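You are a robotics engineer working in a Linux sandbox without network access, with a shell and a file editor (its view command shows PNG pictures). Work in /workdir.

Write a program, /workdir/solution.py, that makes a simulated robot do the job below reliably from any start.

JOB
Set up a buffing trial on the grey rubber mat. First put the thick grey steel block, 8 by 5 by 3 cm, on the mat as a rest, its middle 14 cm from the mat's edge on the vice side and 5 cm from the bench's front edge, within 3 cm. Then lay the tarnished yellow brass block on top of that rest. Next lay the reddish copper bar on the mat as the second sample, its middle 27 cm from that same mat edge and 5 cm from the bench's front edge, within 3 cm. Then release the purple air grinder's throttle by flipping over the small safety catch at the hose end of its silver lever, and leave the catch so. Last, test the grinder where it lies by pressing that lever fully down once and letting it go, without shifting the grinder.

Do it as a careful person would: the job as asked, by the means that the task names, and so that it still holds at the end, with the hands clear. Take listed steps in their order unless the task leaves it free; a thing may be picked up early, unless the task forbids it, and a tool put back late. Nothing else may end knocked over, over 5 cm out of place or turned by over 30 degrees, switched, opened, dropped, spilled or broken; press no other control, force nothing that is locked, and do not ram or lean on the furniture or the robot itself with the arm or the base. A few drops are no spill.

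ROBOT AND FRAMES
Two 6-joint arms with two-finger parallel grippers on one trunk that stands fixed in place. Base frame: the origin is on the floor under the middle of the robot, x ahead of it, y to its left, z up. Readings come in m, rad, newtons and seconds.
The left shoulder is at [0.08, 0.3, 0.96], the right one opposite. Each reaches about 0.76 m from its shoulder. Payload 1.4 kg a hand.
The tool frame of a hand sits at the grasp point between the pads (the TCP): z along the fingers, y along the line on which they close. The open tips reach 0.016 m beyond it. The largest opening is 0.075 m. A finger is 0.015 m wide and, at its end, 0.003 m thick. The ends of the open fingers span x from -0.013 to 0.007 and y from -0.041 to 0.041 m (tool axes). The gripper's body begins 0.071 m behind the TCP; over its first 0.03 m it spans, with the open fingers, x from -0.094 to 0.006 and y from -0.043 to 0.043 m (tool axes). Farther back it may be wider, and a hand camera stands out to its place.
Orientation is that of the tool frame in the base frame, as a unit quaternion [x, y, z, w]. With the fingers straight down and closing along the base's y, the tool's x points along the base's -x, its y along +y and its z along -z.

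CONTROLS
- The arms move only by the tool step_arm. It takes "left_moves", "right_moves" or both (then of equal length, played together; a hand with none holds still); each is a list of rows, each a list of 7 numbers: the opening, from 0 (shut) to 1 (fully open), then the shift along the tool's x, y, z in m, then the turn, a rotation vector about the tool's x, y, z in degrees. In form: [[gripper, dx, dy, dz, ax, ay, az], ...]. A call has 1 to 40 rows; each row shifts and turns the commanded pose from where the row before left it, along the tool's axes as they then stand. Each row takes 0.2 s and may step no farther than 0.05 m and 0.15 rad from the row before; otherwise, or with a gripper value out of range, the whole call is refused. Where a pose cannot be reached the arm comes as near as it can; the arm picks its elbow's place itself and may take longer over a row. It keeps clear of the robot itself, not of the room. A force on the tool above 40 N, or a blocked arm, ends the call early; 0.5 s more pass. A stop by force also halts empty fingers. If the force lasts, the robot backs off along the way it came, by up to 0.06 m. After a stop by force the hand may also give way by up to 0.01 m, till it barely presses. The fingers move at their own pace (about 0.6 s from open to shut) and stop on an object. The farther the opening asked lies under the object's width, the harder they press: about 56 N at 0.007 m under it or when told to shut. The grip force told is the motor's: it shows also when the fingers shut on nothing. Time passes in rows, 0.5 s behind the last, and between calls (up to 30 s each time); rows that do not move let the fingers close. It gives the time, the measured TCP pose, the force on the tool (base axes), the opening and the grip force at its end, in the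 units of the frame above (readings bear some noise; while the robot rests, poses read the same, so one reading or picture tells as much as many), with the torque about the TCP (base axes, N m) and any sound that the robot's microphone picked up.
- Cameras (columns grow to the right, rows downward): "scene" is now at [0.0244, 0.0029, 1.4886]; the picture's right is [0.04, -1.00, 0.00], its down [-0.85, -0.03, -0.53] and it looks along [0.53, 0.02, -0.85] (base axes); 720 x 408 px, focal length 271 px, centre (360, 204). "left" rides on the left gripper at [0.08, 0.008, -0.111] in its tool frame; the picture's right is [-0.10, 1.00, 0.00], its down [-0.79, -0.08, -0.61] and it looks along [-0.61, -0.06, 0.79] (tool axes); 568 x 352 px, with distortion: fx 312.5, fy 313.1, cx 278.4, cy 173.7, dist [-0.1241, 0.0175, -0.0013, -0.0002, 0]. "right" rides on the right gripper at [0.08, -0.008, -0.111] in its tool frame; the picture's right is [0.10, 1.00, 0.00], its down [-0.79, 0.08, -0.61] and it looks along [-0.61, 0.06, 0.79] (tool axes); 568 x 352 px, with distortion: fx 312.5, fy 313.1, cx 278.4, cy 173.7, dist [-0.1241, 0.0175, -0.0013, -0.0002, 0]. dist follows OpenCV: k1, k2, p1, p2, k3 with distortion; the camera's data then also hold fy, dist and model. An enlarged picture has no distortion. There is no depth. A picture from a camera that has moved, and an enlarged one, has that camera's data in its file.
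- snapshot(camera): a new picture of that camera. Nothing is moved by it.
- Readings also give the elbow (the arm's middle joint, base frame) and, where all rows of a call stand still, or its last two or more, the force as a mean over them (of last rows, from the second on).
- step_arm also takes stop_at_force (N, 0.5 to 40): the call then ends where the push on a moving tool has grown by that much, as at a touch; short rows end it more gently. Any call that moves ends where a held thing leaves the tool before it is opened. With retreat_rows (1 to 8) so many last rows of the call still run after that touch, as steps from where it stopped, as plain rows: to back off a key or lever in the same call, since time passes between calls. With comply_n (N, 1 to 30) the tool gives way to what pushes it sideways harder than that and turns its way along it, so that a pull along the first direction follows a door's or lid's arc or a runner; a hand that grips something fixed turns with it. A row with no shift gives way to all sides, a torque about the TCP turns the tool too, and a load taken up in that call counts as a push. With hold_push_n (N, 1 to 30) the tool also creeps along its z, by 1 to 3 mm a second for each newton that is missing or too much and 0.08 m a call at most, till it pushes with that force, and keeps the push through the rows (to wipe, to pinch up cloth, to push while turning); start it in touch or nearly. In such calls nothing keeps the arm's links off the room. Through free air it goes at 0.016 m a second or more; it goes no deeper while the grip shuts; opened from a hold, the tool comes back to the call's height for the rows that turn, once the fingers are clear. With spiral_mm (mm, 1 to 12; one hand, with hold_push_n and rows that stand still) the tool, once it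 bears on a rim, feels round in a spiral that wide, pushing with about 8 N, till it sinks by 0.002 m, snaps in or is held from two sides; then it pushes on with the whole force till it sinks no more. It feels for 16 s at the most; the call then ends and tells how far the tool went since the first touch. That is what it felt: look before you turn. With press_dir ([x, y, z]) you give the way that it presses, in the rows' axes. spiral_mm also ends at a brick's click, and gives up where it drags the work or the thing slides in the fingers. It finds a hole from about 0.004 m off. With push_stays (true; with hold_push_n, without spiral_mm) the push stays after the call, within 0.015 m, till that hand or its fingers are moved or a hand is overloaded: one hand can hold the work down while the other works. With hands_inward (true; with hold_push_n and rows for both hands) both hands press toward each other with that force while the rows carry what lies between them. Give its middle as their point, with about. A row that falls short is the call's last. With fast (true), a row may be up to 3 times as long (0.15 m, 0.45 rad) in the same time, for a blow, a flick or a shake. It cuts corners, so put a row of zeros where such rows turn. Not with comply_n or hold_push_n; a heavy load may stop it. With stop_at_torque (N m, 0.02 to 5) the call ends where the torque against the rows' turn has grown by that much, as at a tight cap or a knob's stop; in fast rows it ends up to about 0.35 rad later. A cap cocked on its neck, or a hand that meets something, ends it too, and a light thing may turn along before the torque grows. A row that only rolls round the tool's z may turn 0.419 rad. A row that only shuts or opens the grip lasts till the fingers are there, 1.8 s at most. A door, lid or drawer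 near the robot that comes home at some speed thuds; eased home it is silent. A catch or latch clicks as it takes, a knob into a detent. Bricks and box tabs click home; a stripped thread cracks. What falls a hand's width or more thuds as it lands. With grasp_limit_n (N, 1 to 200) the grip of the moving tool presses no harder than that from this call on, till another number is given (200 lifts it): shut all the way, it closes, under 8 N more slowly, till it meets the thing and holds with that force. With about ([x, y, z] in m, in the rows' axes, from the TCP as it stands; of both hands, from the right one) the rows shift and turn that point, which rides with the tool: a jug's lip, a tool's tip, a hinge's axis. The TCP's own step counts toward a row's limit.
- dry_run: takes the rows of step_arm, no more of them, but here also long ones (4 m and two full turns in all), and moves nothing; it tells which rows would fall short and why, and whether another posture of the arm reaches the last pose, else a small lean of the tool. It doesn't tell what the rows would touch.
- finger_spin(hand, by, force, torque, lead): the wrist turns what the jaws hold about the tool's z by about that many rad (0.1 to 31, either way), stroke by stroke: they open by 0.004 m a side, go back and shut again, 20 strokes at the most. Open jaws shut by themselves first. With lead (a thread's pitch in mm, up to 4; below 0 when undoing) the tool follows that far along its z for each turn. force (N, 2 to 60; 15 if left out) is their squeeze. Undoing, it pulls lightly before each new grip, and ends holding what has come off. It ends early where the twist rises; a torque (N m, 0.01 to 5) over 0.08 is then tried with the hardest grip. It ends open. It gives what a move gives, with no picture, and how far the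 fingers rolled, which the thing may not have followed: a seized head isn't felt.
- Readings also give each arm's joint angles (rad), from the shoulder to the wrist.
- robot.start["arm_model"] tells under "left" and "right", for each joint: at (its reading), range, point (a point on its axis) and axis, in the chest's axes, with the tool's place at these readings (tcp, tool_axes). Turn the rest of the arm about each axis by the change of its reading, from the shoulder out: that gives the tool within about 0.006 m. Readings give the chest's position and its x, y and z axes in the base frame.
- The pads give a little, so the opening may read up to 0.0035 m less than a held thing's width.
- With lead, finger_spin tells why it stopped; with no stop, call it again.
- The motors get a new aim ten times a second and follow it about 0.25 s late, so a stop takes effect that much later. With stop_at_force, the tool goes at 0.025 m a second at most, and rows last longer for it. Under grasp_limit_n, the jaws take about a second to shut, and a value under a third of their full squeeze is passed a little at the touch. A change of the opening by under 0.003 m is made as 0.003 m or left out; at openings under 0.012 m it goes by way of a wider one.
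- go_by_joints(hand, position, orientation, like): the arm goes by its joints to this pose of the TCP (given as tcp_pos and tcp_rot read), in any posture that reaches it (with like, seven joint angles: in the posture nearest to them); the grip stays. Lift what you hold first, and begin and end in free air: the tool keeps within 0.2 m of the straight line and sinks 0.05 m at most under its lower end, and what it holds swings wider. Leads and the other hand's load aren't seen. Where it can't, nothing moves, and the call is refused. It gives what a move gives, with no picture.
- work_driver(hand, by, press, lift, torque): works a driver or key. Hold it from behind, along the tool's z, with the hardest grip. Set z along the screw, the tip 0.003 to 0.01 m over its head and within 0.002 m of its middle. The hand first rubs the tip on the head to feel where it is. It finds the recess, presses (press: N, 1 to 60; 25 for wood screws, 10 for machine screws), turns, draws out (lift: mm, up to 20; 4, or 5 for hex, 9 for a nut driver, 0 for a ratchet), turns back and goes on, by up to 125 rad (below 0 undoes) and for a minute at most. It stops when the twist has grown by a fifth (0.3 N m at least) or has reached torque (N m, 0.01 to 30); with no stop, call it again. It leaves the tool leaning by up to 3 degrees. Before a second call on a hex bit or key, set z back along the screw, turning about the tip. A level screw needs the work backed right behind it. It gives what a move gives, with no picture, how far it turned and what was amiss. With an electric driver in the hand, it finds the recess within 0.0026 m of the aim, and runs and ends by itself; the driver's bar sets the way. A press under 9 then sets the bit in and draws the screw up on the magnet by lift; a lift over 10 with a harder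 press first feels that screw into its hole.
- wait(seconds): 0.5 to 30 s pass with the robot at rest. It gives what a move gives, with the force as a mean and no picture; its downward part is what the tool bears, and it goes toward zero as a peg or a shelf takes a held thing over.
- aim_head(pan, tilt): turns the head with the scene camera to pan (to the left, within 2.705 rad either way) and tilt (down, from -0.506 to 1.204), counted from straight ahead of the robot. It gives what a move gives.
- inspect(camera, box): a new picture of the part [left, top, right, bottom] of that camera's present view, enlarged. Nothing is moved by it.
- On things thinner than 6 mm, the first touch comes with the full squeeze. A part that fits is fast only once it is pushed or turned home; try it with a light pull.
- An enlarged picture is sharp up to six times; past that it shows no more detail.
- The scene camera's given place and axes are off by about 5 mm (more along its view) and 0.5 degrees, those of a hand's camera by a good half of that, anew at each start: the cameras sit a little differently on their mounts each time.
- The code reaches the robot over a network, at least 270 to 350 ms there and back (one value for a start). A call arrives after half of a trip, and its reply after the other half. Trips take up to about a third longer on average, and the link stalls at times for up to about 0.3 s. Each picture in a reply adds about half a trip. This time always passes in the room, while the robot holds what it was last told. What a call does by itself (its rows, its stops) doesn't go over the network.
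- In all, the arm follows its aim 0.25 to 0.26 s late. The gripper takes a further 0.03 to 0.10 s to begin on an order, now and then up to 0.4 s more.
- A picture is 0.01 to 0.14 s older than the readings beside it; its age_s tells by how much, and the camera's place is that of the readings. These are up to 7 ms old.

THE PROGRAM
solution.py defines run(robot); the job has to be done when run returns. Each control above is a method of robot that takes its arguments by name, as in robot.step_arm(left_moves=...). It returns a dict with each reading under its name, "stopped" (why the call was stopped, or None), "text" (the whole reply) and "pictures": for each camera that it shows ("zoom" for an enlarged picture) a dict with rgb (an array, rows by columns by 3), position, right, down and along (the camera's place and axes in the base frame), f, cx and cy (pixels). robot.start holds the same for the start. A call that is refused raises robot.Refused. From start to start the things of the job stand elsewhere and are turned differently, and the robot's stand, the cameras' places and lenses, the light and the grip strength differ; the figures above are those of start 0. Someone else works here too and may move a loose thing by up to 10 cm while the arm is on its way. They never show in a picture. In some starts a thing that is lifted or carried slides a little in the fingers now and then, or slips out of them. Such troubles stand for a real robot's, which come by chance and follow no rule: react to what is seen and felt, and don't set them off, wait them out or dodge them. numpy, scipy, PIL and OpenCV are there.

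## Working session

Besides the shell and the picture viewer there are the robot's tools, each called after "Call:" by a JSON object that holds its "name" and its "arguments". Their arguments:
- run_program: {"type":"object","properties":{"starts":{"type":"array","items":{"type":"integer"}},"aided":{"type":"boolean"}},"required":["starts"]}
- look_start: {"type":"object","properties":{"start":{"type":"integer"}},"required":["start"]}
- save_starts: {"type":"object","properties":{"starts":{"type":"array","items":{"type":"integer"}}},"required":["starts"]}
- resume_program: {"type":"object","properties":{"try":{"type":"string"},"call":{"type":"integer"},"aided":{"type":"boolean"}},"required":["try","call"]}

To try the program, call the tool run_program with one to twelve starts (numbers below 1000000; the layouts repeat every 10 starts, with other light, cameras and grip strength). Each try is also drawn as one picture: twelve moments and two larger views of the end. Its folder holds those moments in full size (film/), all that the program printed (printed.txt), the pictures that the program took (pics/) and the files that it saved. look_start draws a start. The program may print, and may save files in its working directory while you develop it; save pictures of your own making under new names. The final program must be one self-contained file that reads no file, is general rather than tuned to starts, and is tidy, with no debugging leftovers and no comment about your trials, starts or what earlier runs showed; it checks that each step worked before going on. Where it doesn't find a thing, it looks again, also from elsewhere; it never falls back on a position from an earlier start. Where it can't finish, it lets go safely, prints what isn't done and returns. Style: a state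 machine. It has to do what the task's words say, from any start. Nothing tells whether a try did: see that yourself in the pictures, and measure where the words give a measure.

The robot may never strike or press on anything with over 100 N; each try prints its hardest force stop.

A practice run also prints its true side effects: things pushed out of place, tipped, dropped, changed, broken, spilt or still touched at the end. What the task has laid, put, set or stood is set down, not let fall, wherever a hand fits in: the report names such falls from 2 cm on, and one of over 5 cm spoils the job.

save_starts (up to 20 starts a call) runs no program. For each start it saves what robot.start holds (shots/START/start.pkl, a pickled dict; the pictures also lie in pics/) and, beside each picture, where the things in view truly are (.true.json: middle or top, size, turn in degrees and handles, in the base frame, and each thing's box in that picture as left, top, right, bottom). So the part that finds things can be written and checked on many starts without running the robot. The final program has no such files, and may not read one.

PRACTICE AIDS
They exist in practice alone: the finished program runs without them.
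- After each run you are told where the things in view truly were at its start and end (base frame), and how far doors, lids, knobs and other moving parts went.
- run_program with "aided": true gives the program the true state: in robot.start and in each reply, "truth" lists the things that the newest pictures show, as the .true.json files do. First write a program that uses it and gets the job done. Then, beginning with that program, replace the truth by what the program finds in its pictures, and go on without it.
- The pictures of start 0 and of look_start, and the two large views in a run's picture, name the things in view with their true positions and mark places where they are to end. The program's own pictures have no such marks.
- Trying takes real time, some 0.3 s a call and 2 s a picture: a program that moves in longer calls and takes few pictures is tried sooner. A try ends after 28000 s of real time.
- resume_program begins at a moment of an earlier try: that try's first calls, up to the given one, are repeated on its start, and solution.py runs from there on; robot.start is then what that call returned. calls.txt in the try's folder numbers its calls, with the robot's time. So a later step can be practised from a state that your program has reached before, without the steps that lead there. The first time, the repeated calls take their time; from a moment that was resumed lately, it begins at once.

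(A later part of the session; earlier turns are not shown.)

```bash
cd /workdir; cat src/c_find.py src/f_bench.py
```

```text
# ---------------------------------------------------------------- finding things

# Colours as (red over green, green over blue) in log steps from the mat's grey, and their spread.
COLOURS = {"steel": ((0.035, 0.02), (0.04, 0.05)), "brass": ((0.25, 0.66), (0.10, 0.20)),
           "copper": ((0.42, 0.34), (0.16, 0.11)), "purple": ((0.36, -0.24), (0.17, 0.12)),
           "blue": ((-0.28, -0.52), (0.13, 0.18))}
USUAL_GREY = np.array([-0.05, -0.04])

# The grinder's frame: on its axis amid the purple sleeve, x toward the disc, z up.
AXIS_Z = MAT_Z + 0.021
# Pairs of (x, radius): hose, ferrule, coupler, housing, sleeve, nose; and where the colour changes.
GRINDER_FLANKS = (((-0.185, 0.006), (-0.159, 0.006)), ((-0.154, 0.008), (-0.138, 0.008)),
                  ((-0.112, 0.0113), (-0.094, 0.0113)), ((-0.066, 0.0197), (-0.046, 0.0197)),
                  ((-0.04, 0.02), (0.0, 0.02)), ((0.0, 0.02), (0.04, 0.02)), ((0.057, 0.0197), (0.074, 0.0135)))
GRINDER_RINGS = ((-0.156, 0.007), (-0.0435, 0.0197), (0.0435, 0.02))
# Pairs of (x, z) along the top of the released lever.
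LEVER_TOP = ((0.027, 0.0429), (-0.003, 0.0395), (-0.034, 0.036), (-0.044, 0.029))
LEVER_PIVOT = np.array([-0.073, 0.0, 0.024])
LEVER_TRAVEL = np.radians(10)
CATCH_PIVOT = np.array([-0.061, 0.0, 0.027])
CATCH_LOCKED, CATCH_FLIPPED = np.radians([-14, 51])  # its lean toward the disc


def likeness(tones, name, grey):
    mean, spread = COLOURS[name]
    return np.exp(-0.5 * (((tones[..., 1:] - grey - mean) / spread) ** 2).sum(axis=-1))


def flat_pose(x, y, z, yaw):
    return Pose(np.array([x, y, z], float), yawed(yaw))


def level_grid(frame, xs, ys):
    return frame.to_world(np.stack(np.meshgrid(xs, ys, [0.0], indexing="ij"), axis=-1)[:, :, 0])


def span_box(frame, xs, ys, zs):
    """The box between these bounds of a frame."""
    bounds = np.array([xs, ys, zs], float)
    return Box(frame.moved(frame.R @ bounds.mean(axis=1)), bounds[:, 1] - bounds[:, 0])


def split(lines, weights, longest=0.05):
    """Cuts lines into pieces no longer than this."""
    parts, shares = [], []
    for (a, b), weight in zip(lines, weights):
        points = np.linspace(a, b, 2 + int(np.linalg.norm(b - a) / longest))
        parts += list(zip(points, points[1:]))
        shares += [weight] * (len(points) - 1)
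    return np.array(parts).reshape(-1, 2, 3), np.array(shares)


def fit_flat(view, pose, outline, reaches, spread=(0.01, 0.01, 1e-5, 0.15)):
    """Shifts and turns a thing on its level until its outline lies on the picture's edges."""
    for stage in (reaches[:1], reaches[1:]):
        def moved(state):
            return pose.nudged(np.r_[state[:3], 0, 0, state[3]], pose.p)
        seen_from = pose.inverse() @ view.pose
        lines, weights = outline(seen_from.p)
        pose = moved(fit_edges(view, lines, weights, lambda state: moved(state).inverse() @ view.pose,
                               np.array(spread), np.zeros(4), stage))
    lines, weights = outline(pose.to_local(view.pose.p))
    return (pose, *edge_support(view, pose.to_world(lines), weights))


def find_mat_corner(view):
    """The mat's front corner on the vice side: wood beside grey, and a dark drop before both."""
    step, best = 0.004, (0.0, None)
    xs, ys = np.arange(0.2, 1.1, step), np.arange(-0.8, 0.8, step)
    for yaw in np.radians(np.arange(-30, 31, 1.5)):
        grid = level_grid(flat_pose(0, 0, MAT_Z, yaw), xs, ys)
        pixels = view.project(grid)
        tones, shown = sample(view.tones, pixels), view.shows(pixels)
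        warmth, light = tones[..., 1] + tones[..., 2], tones[..., 0]
        side = np.clip(np.gradient(warmth, axis=1) / 0.125, -1, 1) * shown
        front = np.clip(ndimage.correlate1d(light, [-1, 0, 0, 1, 0], axis=0) / 0.6, -1, 1) * shown
        side = ndimage.uniform_filter1d(side, 70, axis=0, mode="constant", origin=-35)
        front = ndimage.uniform_filter1d(front, 120, axis=1, mode="constant", origin=20)
        score = np.minimum(side, front) + (side + front) / 2
        if score.max() > best[0]:
            best = score.max(), Pose(grid[np.unravel_index(score.argmax(), score.shape)], yawed(yaw))
    return best[1] if best[0] > 0.8 else None


def mat_outline(eye):
    """The edges at the mat's corner, in its frame; the foot of a side counts where that is seen."""
    lines = [[(0.005, 0, 0), (0.3, 0, 0)], [(0, -0.005, 0), (0, -0.4, 0)]]
    if eye[1] > 0.25 * eye[2]:
        lines.append([(0.005, 0, BENCH_Z - MAT_Z), (0.3, 0, BENCH_Z - MAT_Z)])
    return split(np.array(lines), np.ones(len(lines)), 0.06)


def find_bench_frame(view, mat):
    """On the bench's front edge in line with the mat's side: x into the bench, y toward the vice."""
    bench = mat.moved((BENCH_Z - MAT_Z) * UP)
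    ys, offsets = np.arange(0.005, 0.2, 0.002), np.arange(-0.04, 0.015, 0.0005)
    best = (0.0, None)
    for yaw in np.radians(np.arange(-4, 4.1, 0.25)):
        frame = Pose(bench.p, yawed(bench.yaw + yaw))
        light = sample(view.tones, view.project(level_grid(frame, offsets, ys)))[..., 0]
        rise = np.clip(light[6:] - light[:-6], -0.5, 0.5).mean(axis=1)
        if rise.max() > best[0]:
            best = rise.max(), frame.moved(frame.R[:, 0] * offsets[3 + rise.argmax()])
    return best[1] if best[0] > 0.1 else None


def resting_sizes(name):
    """A piece's sizes as it may rest: flat first, then on its side, then on its end."""
    a, b, c = SIZES[name]
    return [np.array(size) for size in ((a, b, c), (a, c, b), (b, c, a))]


def top_candidates(view, name, size, level, centre, radius, grey, count=5):
    """The poses at which a top face of this size and colour shows best."""
    step = 0.0015
    ticks = np.arange(-radius - 0.05, radius + 0.05, step)
    cells = np.rint(size[:2] / step).astype(int)
    found = []
    for yaw in np.radians(np.arange(0, 90, 6)):
        frame = flat_pose(*centre[:2], level + size[2], yaw)
        grid = level_grid(frame, ticks, ticks)
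        pixels = view.project(grid)
        tones = cv2.GaussianBlur(sample(view.tones, pixels), (0, 0), 0.8)
        colour = (likeness(tones, name, grey) * view.shows(pixels)).astype(np.float32)
        slopes = [np.gradient(tones * np.float32([1, 2.5, 2]), axis=axis) for axis in (0, 1)]
        for quarter, shape in enumerate((cells, cells[::-1])):
            sides = []
            for axis in (0, 1):
                window = np.ones(2, int)
                window[axis] = shape[1 - axis] // 3
                firm = firmness(cv2.blur(slopes[axis], tuple(window.tolist())) * 0.7)
                window[axis] = 2 * shape[1 - axis] // 3
                firm = ndimage.maximum_filter1d(cv2.blur(firm, tuple(window.tolist())), 3, axis=axis)
                sides += [np.roll(firm, sign * (shape[axis] // 2), axis) for sign in (-1, 1)]
            inner = cv2.blur(colour, tuple((shape[::-1] - 3).tolist()))
            score = (np.mean(sides, axis=0) + np.sort(sides, axis=0)[1]) * (0.15 + inner)
            score *= np.hypot(ticks[:, None], ticks) < radius
            for _ in range(2):
                i, j = np.unravel_index(score.argmax(), score.shape)
                place = grid[i, j] - UP * size[2] / 2
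                found.append((score[i, j], Pose(place, yawed(yaw + quarter * np.pi / 2))))
                score[max(i - 12, 0):i + 12, max(j - 12, 0):j + 12] = 0
    chosen = []
    for _, pose in sorted(found, key=lambda entry: -entry[0]):
        if all(np.linalg.norm(pose.p - other.p) > 0.008 or abs(wrap(pose.yaw - other.yaw, np.pi)) > 0.25
               for other in chosen):
            chosen.append(pose)
    return chosen[:count]


def colour_support(view, name, box, grey):
    """How much of the box's outline the piece's colour fills, and how much it spills around it."""
    hull = cv2.convexHull(view.project(box.corners()).astype(np.float32))[:, 0]
    rim = np.concatenate([np.linspace(a, b, 6, endpoint=False) for a, b in zip(hull, np.roll(hull, 1, 0))])
    middle = view.project(box.pose.p)
    shares = []
    for scales in ((0.25, 0.5, 0.7, 0.85), (1.2, 1.35)):
        pixels = middle + np.array(scales)[:, None, None] * (rim - middle)
        shown = view.shows(pixels)
        shares.append((likeness(sample(view.tones, pixels), name, grey) * shown).sum() / max(shown.sum(), 1))
    return shares


def fit_piece(view, name, box, grey, reaches=(5, 3, 2), **options):
    """The box drawn onto the picture's edges, and how well it then fits (0 to 1)."""
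    shape = Box(flat_pose(0, 0, 0, 0), box.size)
    pose, firm, seen = fit_flat(view, box.pose, shape.edges, reaches, **options)
    box = Box(pose, box.size)
    inside, around = colour_support(view, name, box, grey)
    spill = 0.0 if name == "steel" else around
    return box, firm * min(1.0, seen / 0.6) * min(1.0, 0.4 + 1.5 * inside) * (1 - 0.6 * spill)


def grinder_outline(eye):
    """Flanks and rings of the grinder as seen from eye, in its frame. The lever hides its top."""
    facing, distance = np.arctan2(eye[2], eye[1]), max(np.hypot(eye[1], eye[2]), 0.03)
    lines = []
    for (x0, r0), (x1, r1) in GRINDER_FLANKS:
        for angle in facing + np.array([-1, 1]) * np.arccos(r0 / distance):
            if np.sin(angle) < 0.5 or not -0.08 < x0 < 0.03 or (np.sin(facing) < 0.55 and x0 > -0.05):
                lines.append([(x, r * np.cos(angle), r * np.sin(angle)) for x, r in ((x0, r0), (x1, r1))])
    for x, r in GRINDER_RINGS:
        angles = facing + np.linspace(-0.85, 0.85, 5 if r > 0.01 else 3) * np.arccos(r / distance)
        ring = np.column_stack([np.full(len(angles), x), r * np.cos(angles), r * np.sin(angles)])
        lines += [[a, b] for a, b in zip(ring, ring[1:]) if a[2] + b[2] < 0.036 or x > 0]
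    return np.array(lines), np.ones(len(lines))


def lever_outline(eye):
    """The lever's two long edges as seen from eye, in the grinder's frame."""
    lines = []
    for y in (-0.0058, 0.0058):
        edge = [(x, y, z - 0.0022 * (eye[1] / y > 1)) for x, z in LEVER_TOP]
        lines += list(zip(edge, edge[1:]))
    return np.array(lines), np.ones(len(lines))


def rolled(grinder, angle):
    return Pose(grinder.p, yawed(grinder.yaw) @ turn((angle, 0, 0)))


def righted(grinder):
    """Where the grinder would lie if it rolled on until its lever is on top."""
    level = rolled(grinder, 0.0)
    return level.moved(level.R[:, 1] * (AXIS_Z - MAT_Z) * np.arctan2(grinder.R[2, 1], grinder.R[2, 2]))


def catch_frame(grinder, lean):
    """On the catch's hinge, with z along the catch."""
    return grinder @ Pose(CATCH_PIVOT, turn((0, lean, 0)))


def lever_frame(grinder, angle):
    """On the lever's top near its free end, with z square to it, when it is pressed by this angle."""
    spot = Pose(np.array([0.019, 0.0, 0.042]) - LEVER_PIVOT, turn((0, -0.11, 0)))
    return grinder @ Pose(LEVER_PIVOT, turn((0, angle, 0))) @ spot


def find_roll(view, grinder, grey):
    """The grinder turned about its axis until the lever's edges and its bare face fit the picture."""
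    face = [(x, y, z) for x, z in np.linspace(LEVER_TOP[0], LEVER_TOP[2], 12) for y in (-0.004, 0, 0.004)]

    def score(angle):
        pose = rolled(grinder, angle)
        lines, _ = lever_outline(pose.to_local(view.pose.p))
        ends = view.project(pose.to_world(lines))
        normals = unit(ends[:, 1] - ends[:, 0])[:, ::-1] * (-1, 1)
        slopes = view.slope_across(np.linspace(ends[:, 0], ends[:, 1], 12), normals).mean(axis=0)
        purple = likeness(sample(view.tones, view.project(pose.to_world(face))), "purple", grey).mean()
        return np.sqrt(np.linalg.norm(slopes, axis=-1)).mean() * (1 - purple) * (1 - 0.2 * abs(angle))
    angles = np.radians(np.arange(-50, 50, 0.25))
    return rolled(grinder, angles[ndimage.gaussian_filter1d([score(angle) for angle in angles], 3).argmax()])


def find_sleeve(view, bench, grey):
    """The purple sleeve's rough pose; x points to the end without the red hose."""
    xs, ys = np.arange(0.0, 0.45, 0.001), np.arange(-0.6, 0.3, 0.001)
    grid = level_grid(bench.moved((AXIS_Z - BENCH_Z) * UP), xs, ys)
    pixels = view.project(grid)
    tones = sample(view.tones, pixels)
    purple = (tones[..., 1] - grey[0] > 0.1) & (tones[..., 2] - grey[1] < -0.07) & view.shows(pixels)
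    labels, count = ndimage.label(ndimage.binary_opening(ndimage.binary_closing(purple, iterations=4), iterations=4))
    if not count:
        return None
    points = grid[labels == 1 + np.argmax(np.bincount(labels.ravel())[1:])]
    if not 1500 < len(points) < 8000:
        return None
    axis = np.linalg.svd(points - points.mean(axis=0), full_matrices=False)[2][0]
    reds = []
    for sign in (1, -1):
        frame = Pose(points.mean(axis=0), yawed(np.arctan2(sign * axis[1], sign * axis[0])))
        behind = level_grid(frame, np.arange(-0.26, -0.15, 0.002), np.arange(-0.05, 0.05, 0.002))
        tones = sample(view.tones, view.project(behind))
        reds.append((((tones[..., 1] - grey[0] > 0.5) & (tones[..., 2] - grey[1] < 0.25)).mean(), sign, frame))
    return max(reds)[2]


def vice_boxes(vice):
    """The vice, in a frame on the bench under the middle of its base plate's front edge."""
    return [span_box(vice, *bounds) for bounds in (
        ((0.0, 0.125), (-0.09, 0.09), (0.0, 0.021)),
        ((0.035, 0.07), (-0.083, 0.083), (0.0, 0.032)),
        ((0.0, 0.173), (-0.047, 0.047), (0.0, 0.116)),
        ((-0.066, 0.03), (-0.067, 0.067), (0.07, 0.154)),
        ((0.03, 0.075), (-0.06, 0.06), (0.07, 0.14)),
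        ((-0.045, 0.005), (-0.025, 0.025), (0.1, 0.163)),
        ((-0.115, -0.04), (-0.066, 0.066), (-0.02, 0.135)),
        ((-0.15, -0.1), (-0.03, 0.09), (-0.05, 0.075)))]


def grinder_boxes(grinder):
    """Body, lever, catch, spindle, disc and the first stretch of the hose."""
    return [span_box(grinder, *bounds) for bounds in (
        ((-0.082, 0.078), (-0.02, 0.02), (-0.02, 0.02)),
        ((-0.077, 0.03), (-0.008, 0.008), (0.02, 0.043)),
        ((-0.07, -0.04), (-0.006, 0.006), (0.02, 0.052)),
        ((0.078, 0.12), (-0.01, 0.01), (-0.01, 0.01)),
        ((0.12, 0.14), (-0.026, 0.026), (-0.026, 0.026)),
        ((-0.33, -0.082), (-0.012, 0.012), (-0.02, 0.011)))]


def vice_outline(_):
    lines = [[(0.005, -0.104, 0.005), (0.18, -0.104, 0.005)], [(0.184, -0.1, 0.005), (0.184, -0.06, 0.005)],
             [(0.08, -0.0455, 0.114), (0.168, -0.0455, 0.114)], [(0.08, 0.0455, 0.114), (0.168, 0.0455, 0.114)],
             [(0.171, -0.04, 0.114), (0.171, 0.04, 0.114)], [(-0.062, -0.06, 0.143), (-0.062, 0.06, 0.143)]]
    return np.array(lines), np.ones(len(lines))


def find_vice(view, bench, grey):
    """Slides the vice's outline along the bench's front edge to where its blue and its edges show."""
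    lines, weights = vice_outline(None)
    paint = np.array([(x, y, z) for x, z in ((-0.085, 0.115), (-0.1, 0.09)) for y in np.linspace(-0.045, 0.045, 7)]
                     + [(x, -0.047, z) for x in (0.09, 0.12, 0.15) for z in (0.05, 0.07, 0.09)])
    best = (0.0, None)
    for x, y in itertools.product(np.arange(-0.012, 0.013, 0.003), np.arange(0.15, 0.7, 0.002)):
        vice = bench.moved(bench.R @ (x, y, 0))
        blue = likeness(sample(view.tones, view.project(vice.to_world(paint))), "blue", grey).mean()
        if blue > 0.15:
            firm, seen = edge_support(view, vice.to_world(lines), weights)
            best = max(best, (firm * seen * (0.5 + blue), vice), key=lambda entry: entry[0])
    return best[1] if best[0] > 0.3 else None


# ---------------------------------------------------------------- the bench and the head camera

GOALS = {"steel": (0.05, -0.14), "copper": (0.05, -0.27)}


@dataclass
class Bench:
    """What has been seen, all in the head camera's reckoning."""
    mat: Pose
    edge: Pose
    vice: Pose
    grey: np.ndarray
    overview: View
    grinder: Pose = None
    pieces: dict = field(default_factory=dict)

    def level(self, points, margin=0.0):
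        """The height of what lies flat under these points: bench, mat or the vice's plate."""
        on_mat, on_plate = self.mat.to_local(points), self.vice.to_local(points)
        return np.select([(on_mat[..., 0] > -margin) & (on_mat[..., 1] < margin),
                          (on_plate[..., 0] < 0.185 + margin) & (np.abs(on_plate[..., 1]) < 0.104 + margin)],
                         [MAT_Z, BENCH_Z + 0.005], BENCH_Z)

    def support(self, name, box):
        """The height at which a piece rests here; with one end propped up, at its middle."""
        steel = self.pieces.get("steel")
        if name != "steel" and steel and (np.abs(steel.pose.to_local(box.pose.p)) < steel.size / 2)[:2].all():
            return steel.top
        middle = float(self.level(box.pose.p))
        return (middle + max(middle, self.level(box.corners(), -0.003).max())) / 2

    def goal(self, name):
        if name == "brass":
            return self.pieces["steel"].pose.p
        return self.edge.to_world((*GOALS[name], 0))

    def miss(self, name):
        return np.linalg.norm((self.pieces[name].pose.p - self.goal(name))[:2])

    def in_place(self, name):
        if name not in self.pieces or (name == "brass" and "steel" not in self.pieces):
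            return False
        level = self.pieces["steel"].top if name == "brass" else MAT_Z
        return abs(self.pieces[name].bottom - level) < 0.005 and self.miss(name) < (0.014 if name == "brass" else 0.02)

    def things(self, without=()):
        boxes = [box for name, box in self.pieces.items() if name not in without]
        if self.grinder and "grinder" not in without:
            boxes += grinder_boxes(self.grinder)
        return boxes + ([] if "vice" in without else vice_boxes(self.vice))

    def slab(self):
        return span_box(self.edge, (0, 1), (-1.2, 1.2), (-0.2, MAT_Z - BENCH_Z))

    def clutter(self):
        """The back of the bench, where other work stands."""
        return span_box(self.edge, (0.26, 1), (-1.2, 1.2), (0, 0.3))

    def landmarks(self, eye, without=()):
        """The edges that a camera at eye should see, and their weights."""
        plate = tuple(part[:2] for part in vice_outline(None))
        groups = [("mat", self.mat, mat_outline), ("vice", self.vice, lambda _: split(*plate))]
        if self.grinder:
            groups += [("grinder", self.grinder, outline) for outline in (grinder_outline, lever_outline)]
        for name, box in self.pieces.items():
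            groups.append((name, box.pose, Box(flat_pose(0, 0, 0, 0), box.size).edges))
        all_lines, all_weights = [], []
        for name, pose, outline in groups:
            if name not in without:
                lines, weights = outline(pose.to_local(eye))
                lines = pose.to_world(lines)
                sights = np.linspace(lines.mean(axis=1), eye, 60)[1:]
                clear = np.ones(len(lines), bool)
                for box in self.things((name, *without)):
                    clear &= box.distance(sights).min(axis=0) > 0
                all_lines += list(lines[clear])
                all_weights += list(weights[clear])
        return np.array(all_lines).reshape(-1, 2, 3), np.array(all_weights)

    def grey_in(self, view):
        """The mat's grey in another camera, from how its colours differ from the head camera's."""
        points = level_grid(self.edge, np.arange(0.01, 0.24, 0.008), np.arange(-0.34, 0.2, 0.008))
        here, there = view.project(points), self.overview.project(points)
        both = view.shows(here) & self.overview.shows(there)
        if both.sum() < 30:
            return self.grey
        cast = sample(view.tones, here[both]) - sample(self.overview.tones, there[both])
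        return self.grey + np.clip(np.median(cast, axis=0)[1:], -0.12, 0.12)

    def settled(self, view, name, box):
        """The box slid along its line of sight until it rests on what is under it."""
        for _ in range(2):
            ray = box.pose.p - view.pose.p
            box = Box(box.pose.moved(ray * (self.support(name, box) - box.bottom) / ray[2]), box.size)
        return box

    def candidates(self, view, name, size, centre, radius, grey):
        """Places where the piece may lie in this picture, the likeliest first, with their fit."""
        poses = top_candidates(view, name, size, BENCH_Z + 0.004, centre, radius, grey, 7)
        if name != "steel" and "steel" in self.pieces:
            steel = self.pieces["steel"]
            poses += top_candidates(view, name, size, steel.top, steel.pose.p, 0.04, grey, 2)
        found = []
        for pose in poses:
            box, fit = fit_piece(view, name, self.settled(view, name, Box(pose, size)), grey)
            free = all(other.distance(box.pose.p) > 0.005 for other in self.things((name, "steel")))
            if free and self.edge.to_local(box.pose.p)[0] > 0:
                found.append((box, fit))
        return sorted(found, key=lambda entry: -entry[1])


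class Head:
    """Surveys the bench with the head camera."""

    PANS = (0.0, -0.25, 0.25, -0.6, 0.6)

    def __init__(self, robot):
        self.robot = robot
        self.wide = None

    def zoom(self, points):
        pixels, shape = self.wide.project(points), self.wide.shape
        half = shape / 2 * np.clip((np.ptp(pixels, axis=0) / shape).max(), 1 / 6, 1)
        middle = np.clip((pixels.min(axis=0) + pixels.max(axis=0)) / 2, half, shape - half)
        box = [int(side) for side in (*(middle - half), *(middle + half))]
        return View(self.robot.inspect(camera="scene", box=box)["pictures"]["zoom"])

    def overview(self, corner):
        return self.zoom(corner.to_world([(-0.03, -0.37, 0), (-0.03, 0.4, 0), (0.32, 0, 0)]))

    def find_bench(self):
        for pan in self.PANS:
            self.robot.aim_head(pan=pan, tilt=0.85)
            self.wide = View(self.robot.snapshot(camera="scene")["pictures"]["scene"])
            mat = find_mat_corner(self.wide)
            if not mat:
                continue
            view = self.overview(mat)
            mat, firm, _ = fit_flat(view, mat, mat_outline, (7, 3, 2))
            edge = find_bench_frame(view, mat)
            if firm < 0.6 or not edge:
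                continue
            patch = level_grid(mat, np.arange(0.02, 0.25, 0.01), np.arange(-0.3, -0.02, 0.01))
            grey = np.median(sample(view.tones, view.project(patch)), axis=(0, 1))[1:]
            vice = find_vice(view, edge, grey)
            if vice:
                close = self.zoom(vice.to_world([(-0.06, 0.06, 0.15), (0, -0.11, 0), (0.19, 0, 0.12)]))
                vice = fit_flat(close, vice, vice_outline, (8, 4, 2), (0.005, 0.005, 1e-5, 0.015))[0]
                return Bench(mat, edge, vice, grey, view)
        raise Setback("the mat and the vice were not found")

    def find_grinder(self, bench):
        rough = find_sleeve(bench.overview, bench.edge, bench.grey)
        if not rough:
            return None
        view = self.zoom(rough.to_world([(-0.2, 0, 0), (0.1, 0, 0)]))
        fits = [fit_flat(view, Pose(rough.p, yawed(rough.yaw + swing)), grinder_outline, (12, 8, 4, 2))
                for swing in np.linspace(-0.24, 0.24, 9)]
        pose, firm, _ = max(fits, key=lambda fit: fit[1])
        return find_roll(view, pose, bench.grey) if firm > 0.7 else None

    def confirm(self, bench, name, box):
        """A close look at where a piece is thought to be."""
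        view = self.zoom(box.corners())
        for other, cover in bench.pieces.items():
            if other != name and cover.top > box.top + 0.005:
                view.hide(cover.corners())
        box, _ = fit_piece(view, name, box, bench.grey, (12, 6, 3))
        return fit_piece(view, name, bench.settled(view, name, box), bench.grey, (4, 3, 2))

    def find_piece(self, bench, name):
        best = self.confirm(bench, name, bench.pieces[name]) if name in bench.pieces else (None, 0.0)
        for size in resting_sizes(name):
            if best[1] > 0.75:
                break
            found = bench.candidates(bench.overview, name, size, bench.edge.to_world((0.12, -0.03, 0)), 0.36, bench.grey)
            for box, fit in found[:2]:
                if fit > 0.4 and best[1] < 0.85:
                    best = max(best, self.confirm(bench, name, box), key=lambda entry: entry[1])
        return best[0] if best[1] > 0.55 else None

    def survey(self, bench):
        """Looks for the loose things anew; those not seen are struck off."""
        bench.overview = self.overview(bench.mat)
        bench.grinder = self.find_grinder(bench)
        for name in SIZES:
            box = self.find_piece(bench, name)
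            bench.pieces.pop(name, None)
            if box:
                bench.pieces[name] = box
```

```bash
cd /workdir; cat src/g_sight.py src/h_plan.py src/j_job.py
```

```text
# ---------------------------------------------------------------- the hand cameras

def finger_outline(opening):
    """The fingers' edges near their tips, in the tool frame."""
    lines = []
    for side in (-1, 1):
        inner = side * opening / 2
        lines += [[(0.006, inner + side * 0.0032, 0.011), (0.006, inner + side * 0.007, -0.015)],
                  [(-0.037, inner, -0.024), (-0.0055, inner, 0.011)]][::side]
    return np.array(lines)


def hand_picture(arm, box=None):
    """A picture from the hand and its camera's pose in the tool frame."""
    height, width = np.shape(arm.robot.start["pictures"][arm.side]["rgb"])[:2]
    view = View(arm.robot.inspect(camera=arm.side, box=box or [0, 0, width, height])["pictures"]["zoom"])
    return view, arm.reading.inverse() @ view.pose


def calibrate_mount(arm):
    """Finds where the camera sits on the hand, from the dark open fingers before a lighter ground."""
    view, camera = hand_picture(arm)
    lines = finger_outline(arm.width)
    points = np.linspace(lines[:, 0], lines[:, 1], 10, axis=1)
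    ends = view.project(lines, camera)
    normals = unit(ends[:, 1] - ends[:, 0])[:, ::-1] * (-1, 1)
    others = ends.mean(axis=1)[[1, 0, 3, 2]]
    normals *= np.sign(((ends.mean(axis=1) - others) * normals).sum(axis=1))[:, None]
    ticks = np.arange(-0.009, 0.0091, 0.0006)
    mounts = np.array(list(itertools.product(ticks, ticks, ticks)))
    pixels = view.project(points - mounts[:, None, None], camera)
    light = view.tones[..., 0]
    step = sample(light, pixels + 1.5 * normals[:, None]) - sample(light, pixels - 1.5 * normals[:, None])
    score = np.tanh(step / 0.4).mean(axis=(1, 2)) - 0.004 * ((mounts / 0.003) ** 2).sum(axis=1)
    if score.max() < 0.3:
        return False
    arm.mount = fit_edges(view, lines, np.ones(4), camera.moved, np.full(3, 0.003), mounts[score.argmax()], (2, 2))
    return True


def hand_view(arm):
    """The hand's picture at the pose now believed, with the hand itself masked out."""
    view, camera = hand_picture(arm)
    view.pose = arm.pose @ camera.moved(arm.mount)
    for side in (-1, 1):
        for upper, lower in zip(FINGER, FINGER[1:]):
            view.hide(arm.pose.to_world([(x, side * (arm.width / 2 + out), z) for z, far, thick in (upper, lower)
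                                         for x in (0.006, far) for out in (0, thick)]))
    view.hide(arm.pose.to_world(list(itertools.product((-0.094, 0.008), (-0.06, 0.06), (-0.052, -0.1)))))
    return view


def likely_shifts(view, lines, weights, reach=50, count=4):
    """The shifts in the picture that lay these lines best on its edges."""
    ends = view.project(lines)
    score = np.zeros((2 * reach + 1,) * 2, np.float32)
    for (a, b), weight in zip(ends, weights):
        length = np.linalg.norm(b - a)
        points = np.linspace(a, b, int(np.clip(length / 5, 2, 30)))
        points = points[view.shows(points, -reach / 2)]
        if len(points) > 1:
            normal = np.float32((b - a)[::-1] * (-1, 1) / length)
            slope = view.slopes[0] * normal[0] + view.slopes[1] * normal[1]
            slope *= 1 - view.hidden[..., None]
            patches = [cv2.getRectSubPix(slope, score.shape, tuple(point.tolist())) for point in points]
            firm = firmness(np.mean(patches, axis=0) * 0.6)
            score += weight * np.sqrt(len(points)) * ndimage.maximum_filter(firm, 5)
    score = cv2.GaussianBlur(score, (0, 0), 2)
    shifts = []
    for _ in range(count):
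        row, column = np.unravel_index(score.argmax(), score.shape)
        shifts.append(np.array([column - reach, row - reach]))
        score[max(row - 8, 0):row + 9, max(column - 8, 0):column + 9] = 0
    return shifts


def match_hand(arm, view, bench, focus, without=()):
    """Lays the known edges on the hand's picture and so corrects the hand's pose and the view's."""
    lines, weights = bench.landmarks(view.pose.p, without)
    ahead = (view.pose.to_local(lines)[..., 2] > 0.04).all(axis=1)
    lines, weights = lines[ahead], weights[ahead]
    weights = weights / (1 + (np.linalg.norm(lines.mean(axis=1) - focus, axis=1) / 0.25) ** 2)
    tcp, depth = arm.pose.p, view.pose.to_local(focus)[2]

    def camera_at(step):
        return view.pose.nudged(step, tcp)

    def attempt(shift, reaches):
        start = np.r_[-view.pose.R[:, :2] @ shift * depth / view.f, 0, 0, 0]
        step = fit_edges(view, lines, weights, camera_at, spread, start, reaches)
        firm, _ = edge_support(view, lines, weights, camera_at(step))
        return firm - 0.004 * ((step / spread) ** 2).sum(), step

    spread = np.repeat((0.004, 0.008) if arm.matched else (0.01, 0.04), 3)
    shifts = [np.zeros(2)] + likely_shifts(view, lines, weights)
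    fit, step = max((attempt(shift, reaches) for shift in shifts for reaches in ((12, 8, 5, 3, 2), (5, 3, 2))),
                    key=lambda entry: entry[0])
    if fit < 0.55:
        return False
    arm.error = np.r_[arm.error[:3] + step[:3], turn_vector(turn(step[3:]) @ turn(arm.error[3:]))]
    arm.matched = True
    view.pose = camera_at(step)
    return True


def refind_piece(view, bench, name):
    """The piece where the hand's matched picture shows it; None if it is not near its known place."""
    known, grey = bench.pieces[name], bench.grey_in(view)
    best = fit_piece(view, name, known, grey, (4, 3, 2), spread=(0.004, 0.004, 1e-5, 0.06))
    if best[1] < 0.7:
        best = max([best] + bench.candidates(view, name, known.size, known.pose.p, 0.06, grey), key=lambda entry: entry[1])
    if best[1] < 0.6:
        return None
    found = best[0].pose
    return Box(Pose(found.p, yawed(known.pose.yaw + wrap(found.yaw - known.pose.yaw, np.pi))), known.size)


def refind_load(arm, view, load):
    """The held piece in the tool frame, after it may have slid or swung between the pads."""
    camera = arm.pose.inverse() @ view.pose
    lines, weights = load.edges(camera.p)

    def motion(state):
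        return np.array([state[0], state[1], state[2], 0, state[3], 0])
    fits = []
    for sink in (0.0, 0.005):
        start = np.r_[arm.pose.R.T @ (-sink * UP), 0]
        state = fit_edges(view, lines, weights, lambda state: camera.nudged(-motion(state), load.pose.p),
                          np.array([0.005, 0.001, 0.005, 0.1]), start, (12, 7, 4, 2))
        box = Box(load.pose.nudged(motion(state), load.pose.p), load.size)
        fits.append((edge_support(view, *box.edges(camera.p), camera)[0], box))
    firm, box = max(fits, key=lambda entry: entry[0])
    return box if firm > 0.6 else load


# ---------------------------------------------------------------- planning

TILTS = np.radians([15, 22, 29, 35, 40, 45, 49, 53])
LEANS = np.radians([0, -6, 6, -12, 12, -20, 20])
TIP_GAP = 0.003
STANDOFF = 0.06


@dataclass
class Grip:
    """A way to hold a piece: heading in quarter turns from its length, and tilt."""
    arm: Arm
    quarter: int
    tilt: float

    def width(self, size):
        return size[1 - self.quarter % 2]

    def opening(self, size):
        return min(FULL_OPENING, self.width(size) + 0.022)

    def poses(self, bench, boxes, lean=0.0):
        """Where the tool stands when it holds each of these boxes."""
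        size, centres = boxes[0].size, np.array([box.pose.p for box in boxes])
        R = aimed(np.array([box.pose.yaw for box in boxes]) + self.quarter * np.pi / 2, self.tilt, lean)
        half = self.opening(size) / 2
        floor = centres[:, 2] - size[2] / 2 + TIP_GAP
        for side in (-1, 1):
            floor = np.maximum(floor, bench.level(centres + side * half * R[..., 1], 0.006) + TIP_GAP / 2)
        top = centres[:, 2] + size[2] / 2
        tips = np.maximum(floor + half * abs(np.sin(lean)), top - 0.03)
        p = np.column_stack([centres[:, :2], (tips + top) / 2])
        return p + R[..., 2] * ((tips - (R @ TIP)[:, 2] - p[:, 2]) / R[:, 2, 2])[:, None], R

    def pose(self, bench, box, lean=0.0):
        return Pose(*(stack[0] for stack in self.poses(bench, [box], lean)))


@dataclass
class Move:
    name: str
    grip: Grip
    lean: float
    source: Box
    target: Box


def standing_off(pose, distance=STANDOFF):
    return pose.moved(-distance * pose.R[:, 2])


def contact_costs(arm, bench, p, R, opening, without):
    """How awkward it is to bring the fingertips to each pose along the tool's axis; inf if unsafe."""
    spare = np.minimum(arm.solve(p, R)[0], arm.solve(p - STANDOFF * R[..., 2], R)[0])
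    costs, ok = np.full(len(p), np.inf), spare > 0.006
    if ok.any():
        p, R, balls = p[ok], R[ok], hand_balls(opening)
        gap = clearance([bench.slab()] + bench.things(), p, R, balls[balls[:, 2] < -0.06])
        for back in (0.0, STANDOFF / 2, STANDOFF):
            at = p - back * R[..., 2]
            gap = np.minimum(gap, clearance(bench.things(without), at, R, balls, arm.solve(at, R)[1], 0.02))
        behind = clearance([bench.clutter()], p, R, balls)
        costs[ok] = np.where(gap < 0.002, np.inf, (np.maximum(0.02 - gap, 0) / 0.006) ** 2
                             + (np.maximum(0.04 - spare[ok], 0) / 0.018) ** 2 + (np.minimum(behind, 0) / 0.015) ** 2)
    return costs


def grip_costs(bench, name, grips, boxes, lean=0.0):
    """A table of costs, grips by boxes."""
    without = (name, "steel") if boxes[0].bottom > MAT_Z + 0.01 else (name,)
    if name == "steel" and bench.in_place("brass"):
        without += ("brass",)
    return np.array([contact_costs(grip.arm, bench, *grip.poses(bench, boxes, lean), grip.opening(boxes[0].size), without)
                     + ((grip.tilt - 0.55) / 0.5) ** 2 + (lean / 0.1) ** 2 + grip.quarter % 2 for grip in grips])


def room_costs(bench, name, boxes):
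    """How tight each box lies to the other things and to the bench's front edge."""
    things = bench.things((name, "steel") if boxes[0].bottom > MAT_Z + 0.01 else (name, "brass"))
    costs = []
    for box in boxes:
        points = box_balls(box)[:, :3]
        gap = min(other.distance(points).min() for other in things)
        front = bench.edge.to_local(points)[:, 0].min()
        costs.append(np.inf if gap < 0.004 else (max(0.025 - gap, 0) / 0.009) ** 2 + (max(0.02 - front, 0) / 0.008) ** 2)
    return np.array(costs)


def lying(size, place, level, yaws):
    return [Box(flat_pose(*place[:2], level + size[2] / 2, yaw), size) for yaw in yaws]


def goal_boxes(bench, name):
    """The piece at its goal, turned every way, and what speaks against each."""
    size, yaws = bench.pieces[name].size, np.radians(np.arange(0, 360, 7.5))
    if name == "brass":
        steel = bench.pieces["steel"]
        boxes = lying(size, steel.pose.p, steel.top, steel.pose.yaw + yaws)
        return boxes, room_costs(bench, name, boxes) + 4 * np.sin(yaws) ** 2
    boxes = lying(size, bench.goal(name), MAT_Z, bench.edge.yaw + yaws)
    for box in boxes:
        overhang = 0.01 - bench.edge.to_local(box.corners())[:, 0].min()
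        box.pose = box.pose.moved(max(overhang, 0) * bench.edge.R[:, 0])
    return boxes, room_costs(bench, name, boxes)


def spare_boxes(bench, name):
    """Free places where the piece can wait, clear of the mat's side edge."""
    size, boxes = bench.pieces[name].size, []
    for x, y in itertools.product((0.06, 0.1), (0.14, 0.1, 0.06, -0.055, -0.21, -0.3)):
        place = bench.edge.to_world((x, y, 0))
        boxes += lying(size, place, float(bench.level(place)), np.radians(np.arange(0, 360, 15)))
    costs = room_costs(bench, name, boxes)
    return [box for box, cost in zip(boxes, costs) if cost < 6], costs[costs < 6]


def plan_move(bench, arms, name):
    """The best way to take a piece to its goal, or else to a place from which it can get there."""
    source = bench.pieces[name]
    grips = [Grip(arm, quarter, tilt) for arm in arms for quarter in range(4) for tilt in TILTS
             if source.size[1 - quarter % 2] < FULL_OPENING - 0.012]
    leaning = np.array([grip_costs(bench, name, grips, [source], lean)[:, 0] for lean in LEANS])
    picks = leaning.min(axis=0)[:, None]
    targets, costs = goal_boxes(bench, name)
    puts = grip_costs(bench, name, grips, targets) + costs
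    total = picks + puts
    if total.min() > 10:
        stops, costs = spare_boxes(bench, name)
        if stops:
            table = grip_costs(bench, name, grips, stops)
            relay = picks + table + costs + (table + puts.min(axis=1)[:, None]).min(axis=0)
            if relay.min() + 4 < total.min():
                total, targets = relay, stops
    if not np.isfinite(total.min()):
        raise Setback(f"no safe way was found to move the {name}")
    grip, target = np.unravel_index(total.argmin(), total.shape)
    return Move(name, grips[grip], LEANS[leaning[:, grip].argmin()], source, targets[target])


def plan_touch(bench, arms, frames, tip, headings, costs, opening):
    """The arm and the hand's pose, in a part's frame, for keeping the fingertips at this point of
    the part while it moves through the frames. Each heading comes with a cost of its own."""
    tilts = np.radians(np.arange(35, 70, 2))
    R = aimed(headings[:, None], tilts).reshape(-1, 3, 3)
    p = tip - R @ TIP
    total = np.array([sum(contact_costs(arm, bench, frame.to_world(p), frame.R @ R, opening, ("grinder",))
                          for frame in frames) for arm in arms])
    total += (costs[:, None] + ((tilts - 0.7) / 0.3) ** 2).ravel()
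    if not np.isfinite(total.min()):
        raise Setback("no hand can reach the grinder safely")
    arm, best = np.unravel_index(total.argmin(), total.shape)
    return arms[arm], Pose(p[best], R[best])


def plan_lookout(arm, bench, focus, contact):
    """A pose with room to spare from which the hand's camera sees the focus and what lies around it."""
    heading, _, tilt = Rotation.from_matrix(contact.R).as_euler("ZXY")
    swings, tilts, backs = np.array(list(itertools.product(
        np.linspace(-1.2, 1.2, 13), np.linspace(0.25, 0.95, 8), (0.11, 0.135, 0.16)))).T
    R = aimed(heading + swings, tilts)
    p = focus - backs[:, None] * R[..., 2]
    spare, forearm = arm.solve(p, R)
    gap = clearance(bench.things() + [bench.slab()], p, R, hand_balls(FULL_OPENING), forearm, 0.06)
    awkward = 0.008 * np.abs(swings) + 0.02 * np.abs(tilts - min(wrap(np.pi - tilt), 0.6)) + 0.05 * np.abs(backs - 0.125)
    best = np.argmax(np.minimum(gap, 0.032) - awkward - (spare < 0.005))
    return Pose(p[best], R[best])


def plan_route(arm, bench, goal, load=None, without=()):
    """Poses that lead clear of everything to the goal; a load stays low and over the bench."""
    start = arm.pose
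    balls = hand_balls(arm.width if load else max(arm.width, arm.opening))
    if load:
        balls = np.vstack([balls, box_balls(load)])
    things = bench.things(without) + [bench.slab()]

    def gaps(p, R):
        spare, forearm = arm.solve(p, R)
        gap = clearance(things, p, R, balls, forearm, 0.02 if arm.matched else 0.06)
        gap = np.minimum(gap, clearance([bench.clutter()], p, R, balls) + 0.04)
        off = load is not None and bench.edge.to_local(p)[:, 0] < 0.025
        return np.where((spare < 0) | off, -1.0, gap)

    first, last = (Rotation.from_matrix(pose.R).as_euler("ZXY") for pose in (start, goal))
    for angles, pose in ((first, start), (last, goal)):
        outward = np.arctan2(*(pose.p - arm.linkage.base)[1::-1])
        angles[0], angles[2] = outward + wrap(angles[0] - outward), wrap(np.pi - angles[2])
    nodes = [start, goal]
    distance = np.linalg.norm(goal.p - start.p)
    for share in np.linspace(0, 1, 3 + int(distance / 0.05)):
        twists = {0.0, 0.5, 1.0, share}
        for twist, lift, back in itertools.product(twists, (0, 0.012, 0.025, 0.04, 0.06, 0.085, 0.12),
                                                   (-0.025, 0, 0.025) if load else (-0.05, 0, 0.05, 0.1)):
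            heading, lean, tilt = first + twist * (last - first)
            place = start.p + share * (goal.p - start.p) + lift * UP - back * bench.edge.R[:, 0]
            nodes.append(Pose(place, aimed(heading, tilt, lean)))
    p, R = np.array([node.p for node in nodes]), np.array([node.R for node in nodes])
    room = gaps(p, R)
    apart = np.linalg.norm(p[:, None] - p, axis=-1)
    swing = np.arccos(np.clip((np.einsum("aij,bij->ab", R, R) - 1) / 2, -1, 1))
    height = (p[:, 2] - p[:2, 2].min()) * (25 if load else 0)
    costs = apart * (1 + (height[:, None] + height) / 2) + 0.04 * swing + 0.002
    costs[apart + 0.04 * swing > 0.08] = np.inf

    def eased(places):
        """Near the two ends, no more room is asked for than these have."""
        return (room[:2] + 0.25 * np.linalg.norm(places[:, None] - p[:2], axis=-1)).min(axis=1)

    for wanted in (0.02, 0.013, 0.007, 0.002):
        def passable(a, b):
            places, axes = between(a, b)
            return (gaps(places, axes) >= np.minimum(wanted, eased(places) - 0.002)).all()
        kept = np.r_[0, 1, 2 + np.flatnonzero(room[2:] >= np.minimum(wanted + 0.002, eased(p[2:])))]
        route = cheapest_route([nodes[k] for k in kept], costs[np.ix_(kept, kept)], passable)
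        if route:
            return route
    raise Setback(f"no clear way was found for the {arm.side} hand")


# ---------------------------------------------------------------- the job

class Job:
    """The state machine: each state is a method that returns the next state, or None at the end."""

    SETBACKS = 16

    def __init__(self, robot):
        self.head = Head(robot)
        self.arms = [Arm(robot, side) for side in ("left", "right")]
        self.bench = None
        self.move = None
        self.load = None
        self.arm = None

    def run(self):
        state, setbacks = self.begin, 0
        while state:
            try:
                state = state()
            except Setback as setback:
                print(f"{state.__name__}: {setback}")
                setbacks += 1
                state = self.recover if setbacks <= 0 else None

    # -- states

    def begin(self):
        for arm in self.arms:
            arm.withdraw()
            arm.set_opening(FULL_OPENING)
            calibrate_mount(arm)
        self.bench = self.head.find_bench()
        return self.survey

    def survey(self):
        self.head.survey(self.bench)
        for name in SIZES:
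            if not self.bench.in_place(name):
                if name not in self.bench.pieces:
                    raise Setback(f"the {name} is not to be seen")
                self.move = plan_move(self.bench, self.arms, name)
                self.arm = self.move.grip.arm
                return self.reach
        return None

    def reach(self):
        move, arm = self.move, self.arm
        arm.set_opening(move.grip.opening(move.source.size))
        self.travel(plan_lookout(arm, self.bench, move.source.pose.p, self.pick_pose()))
        self.sight_piece(move.name)
        self.travel(standing_off(self.pick_pose()))
        self.sight_piece(move.name)
        return self.grip

    def grip(self):
        move, arm, contact = self.move, self.arm, self.pick_pose()
        arm.approach(contact)
        box = self.bench.pieces[move.name]
        level = move.grip.pose(self.bench, box)
        arm.set_opening(0.0)
        self.load = Box(level.inverse() @ box.pose, box.size)
        self.check_hold()
        raised = level.moved(0.028 * UP)
        arm.follow([level.moved(0.006 * UP)], 0.001, push=9.81 * DENSITIES[move.name] * box.size.prod() * UP)
        arm.follow([raised], 0.008)
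        arm.settle(raised, 0.004)
        self.check_hold()
        return self.carry

    def carry(self):
        move, arm = self.move, self.arm
        over = self.put_pose().moved(0.028 * UP)
        self.travel(standing_off(over, 0.04))
        self.check_hold()
        view = hand_view(arm)
        self.load = refind_load(arm, view, self.load)
        view.hide(arm.pose.to_world(self.load.corners()), 6)
        if not match_hand(arm, view, self.bench, move.target.pose.p, (move.name,)):
            raise Setback("the hand's picture does not match the bench")
        return self.lay

    def lay(self):
        move, arm, contact = self.move, self.arm, self.put_pose()
        over = contact.moved(0.015 * UP)
        arm.follow([over], 0.01)
        arm.settle(over, 0.002)
        self.check_hold()
        arm.close_in(contact.moved(-0.002 * UP), step=0.003)
        arm.relax()
        self.load = None
        self.bench.pieces[move.name] = move.target
        arm.set_opening(move.grip.opening(move.source.size))
        arm.follow([standing_off(arm.pose).moved(0.01 * UP)], 0.012)
        return self.clear

    def clear(self):
        self.travel(self.arm.parked())
        self.arm.matched = False
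        return self.survey

    def recover(self):
        return None

    # -- shared by the states

    def pick_pose(self):
        return self.move.grip.pose(self.bench, self.bench.pieces[self.move.name], self.move.lean)

    def put_pose(self):
        move = self.move
        pose = move.grip.pose(self.bench, move.target)
        held = Box(pose @ self.load.pose, self.load.size)
        shift = move.target.pose.p - held.pose.p
        shift[2] = move.target.bottom - held.corners()[:, 2].min()
        return pose.moved(shift)

    def travel(self, goal):
        without = (self.move.name,) if self.load else ()
        self.arm.follow(plan_route(self.arm, self.bench, goal, self.load, without), 0.018 if self.load else 0.03)

    def sight_piece(self, name):
        known, view = self.bench.pieces[name], hand_view(self.arm)
        if not match_hand(self.arm, view, self.bench, known.pose.p):
            raise Setback("the hand's picture does not match the bench")
        found = refind_piece(view, self.bench, name)
        if not found or np.linalg.norm(found.pose.p - known.pose.p) > 0.012:
            raise Setback(f"the {name} is no longer where it was")
        self.bench.pieces[name] = found

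    def check_hold(self):
        if abs(self.arm.width + 0.001 - self.move.grip.width(self.load.size)) > 0.006:
            self.load = None
            raise Setback(f"the {self.move.name} is not in the hand")


def run(robot):
    Job(robot).run()
```

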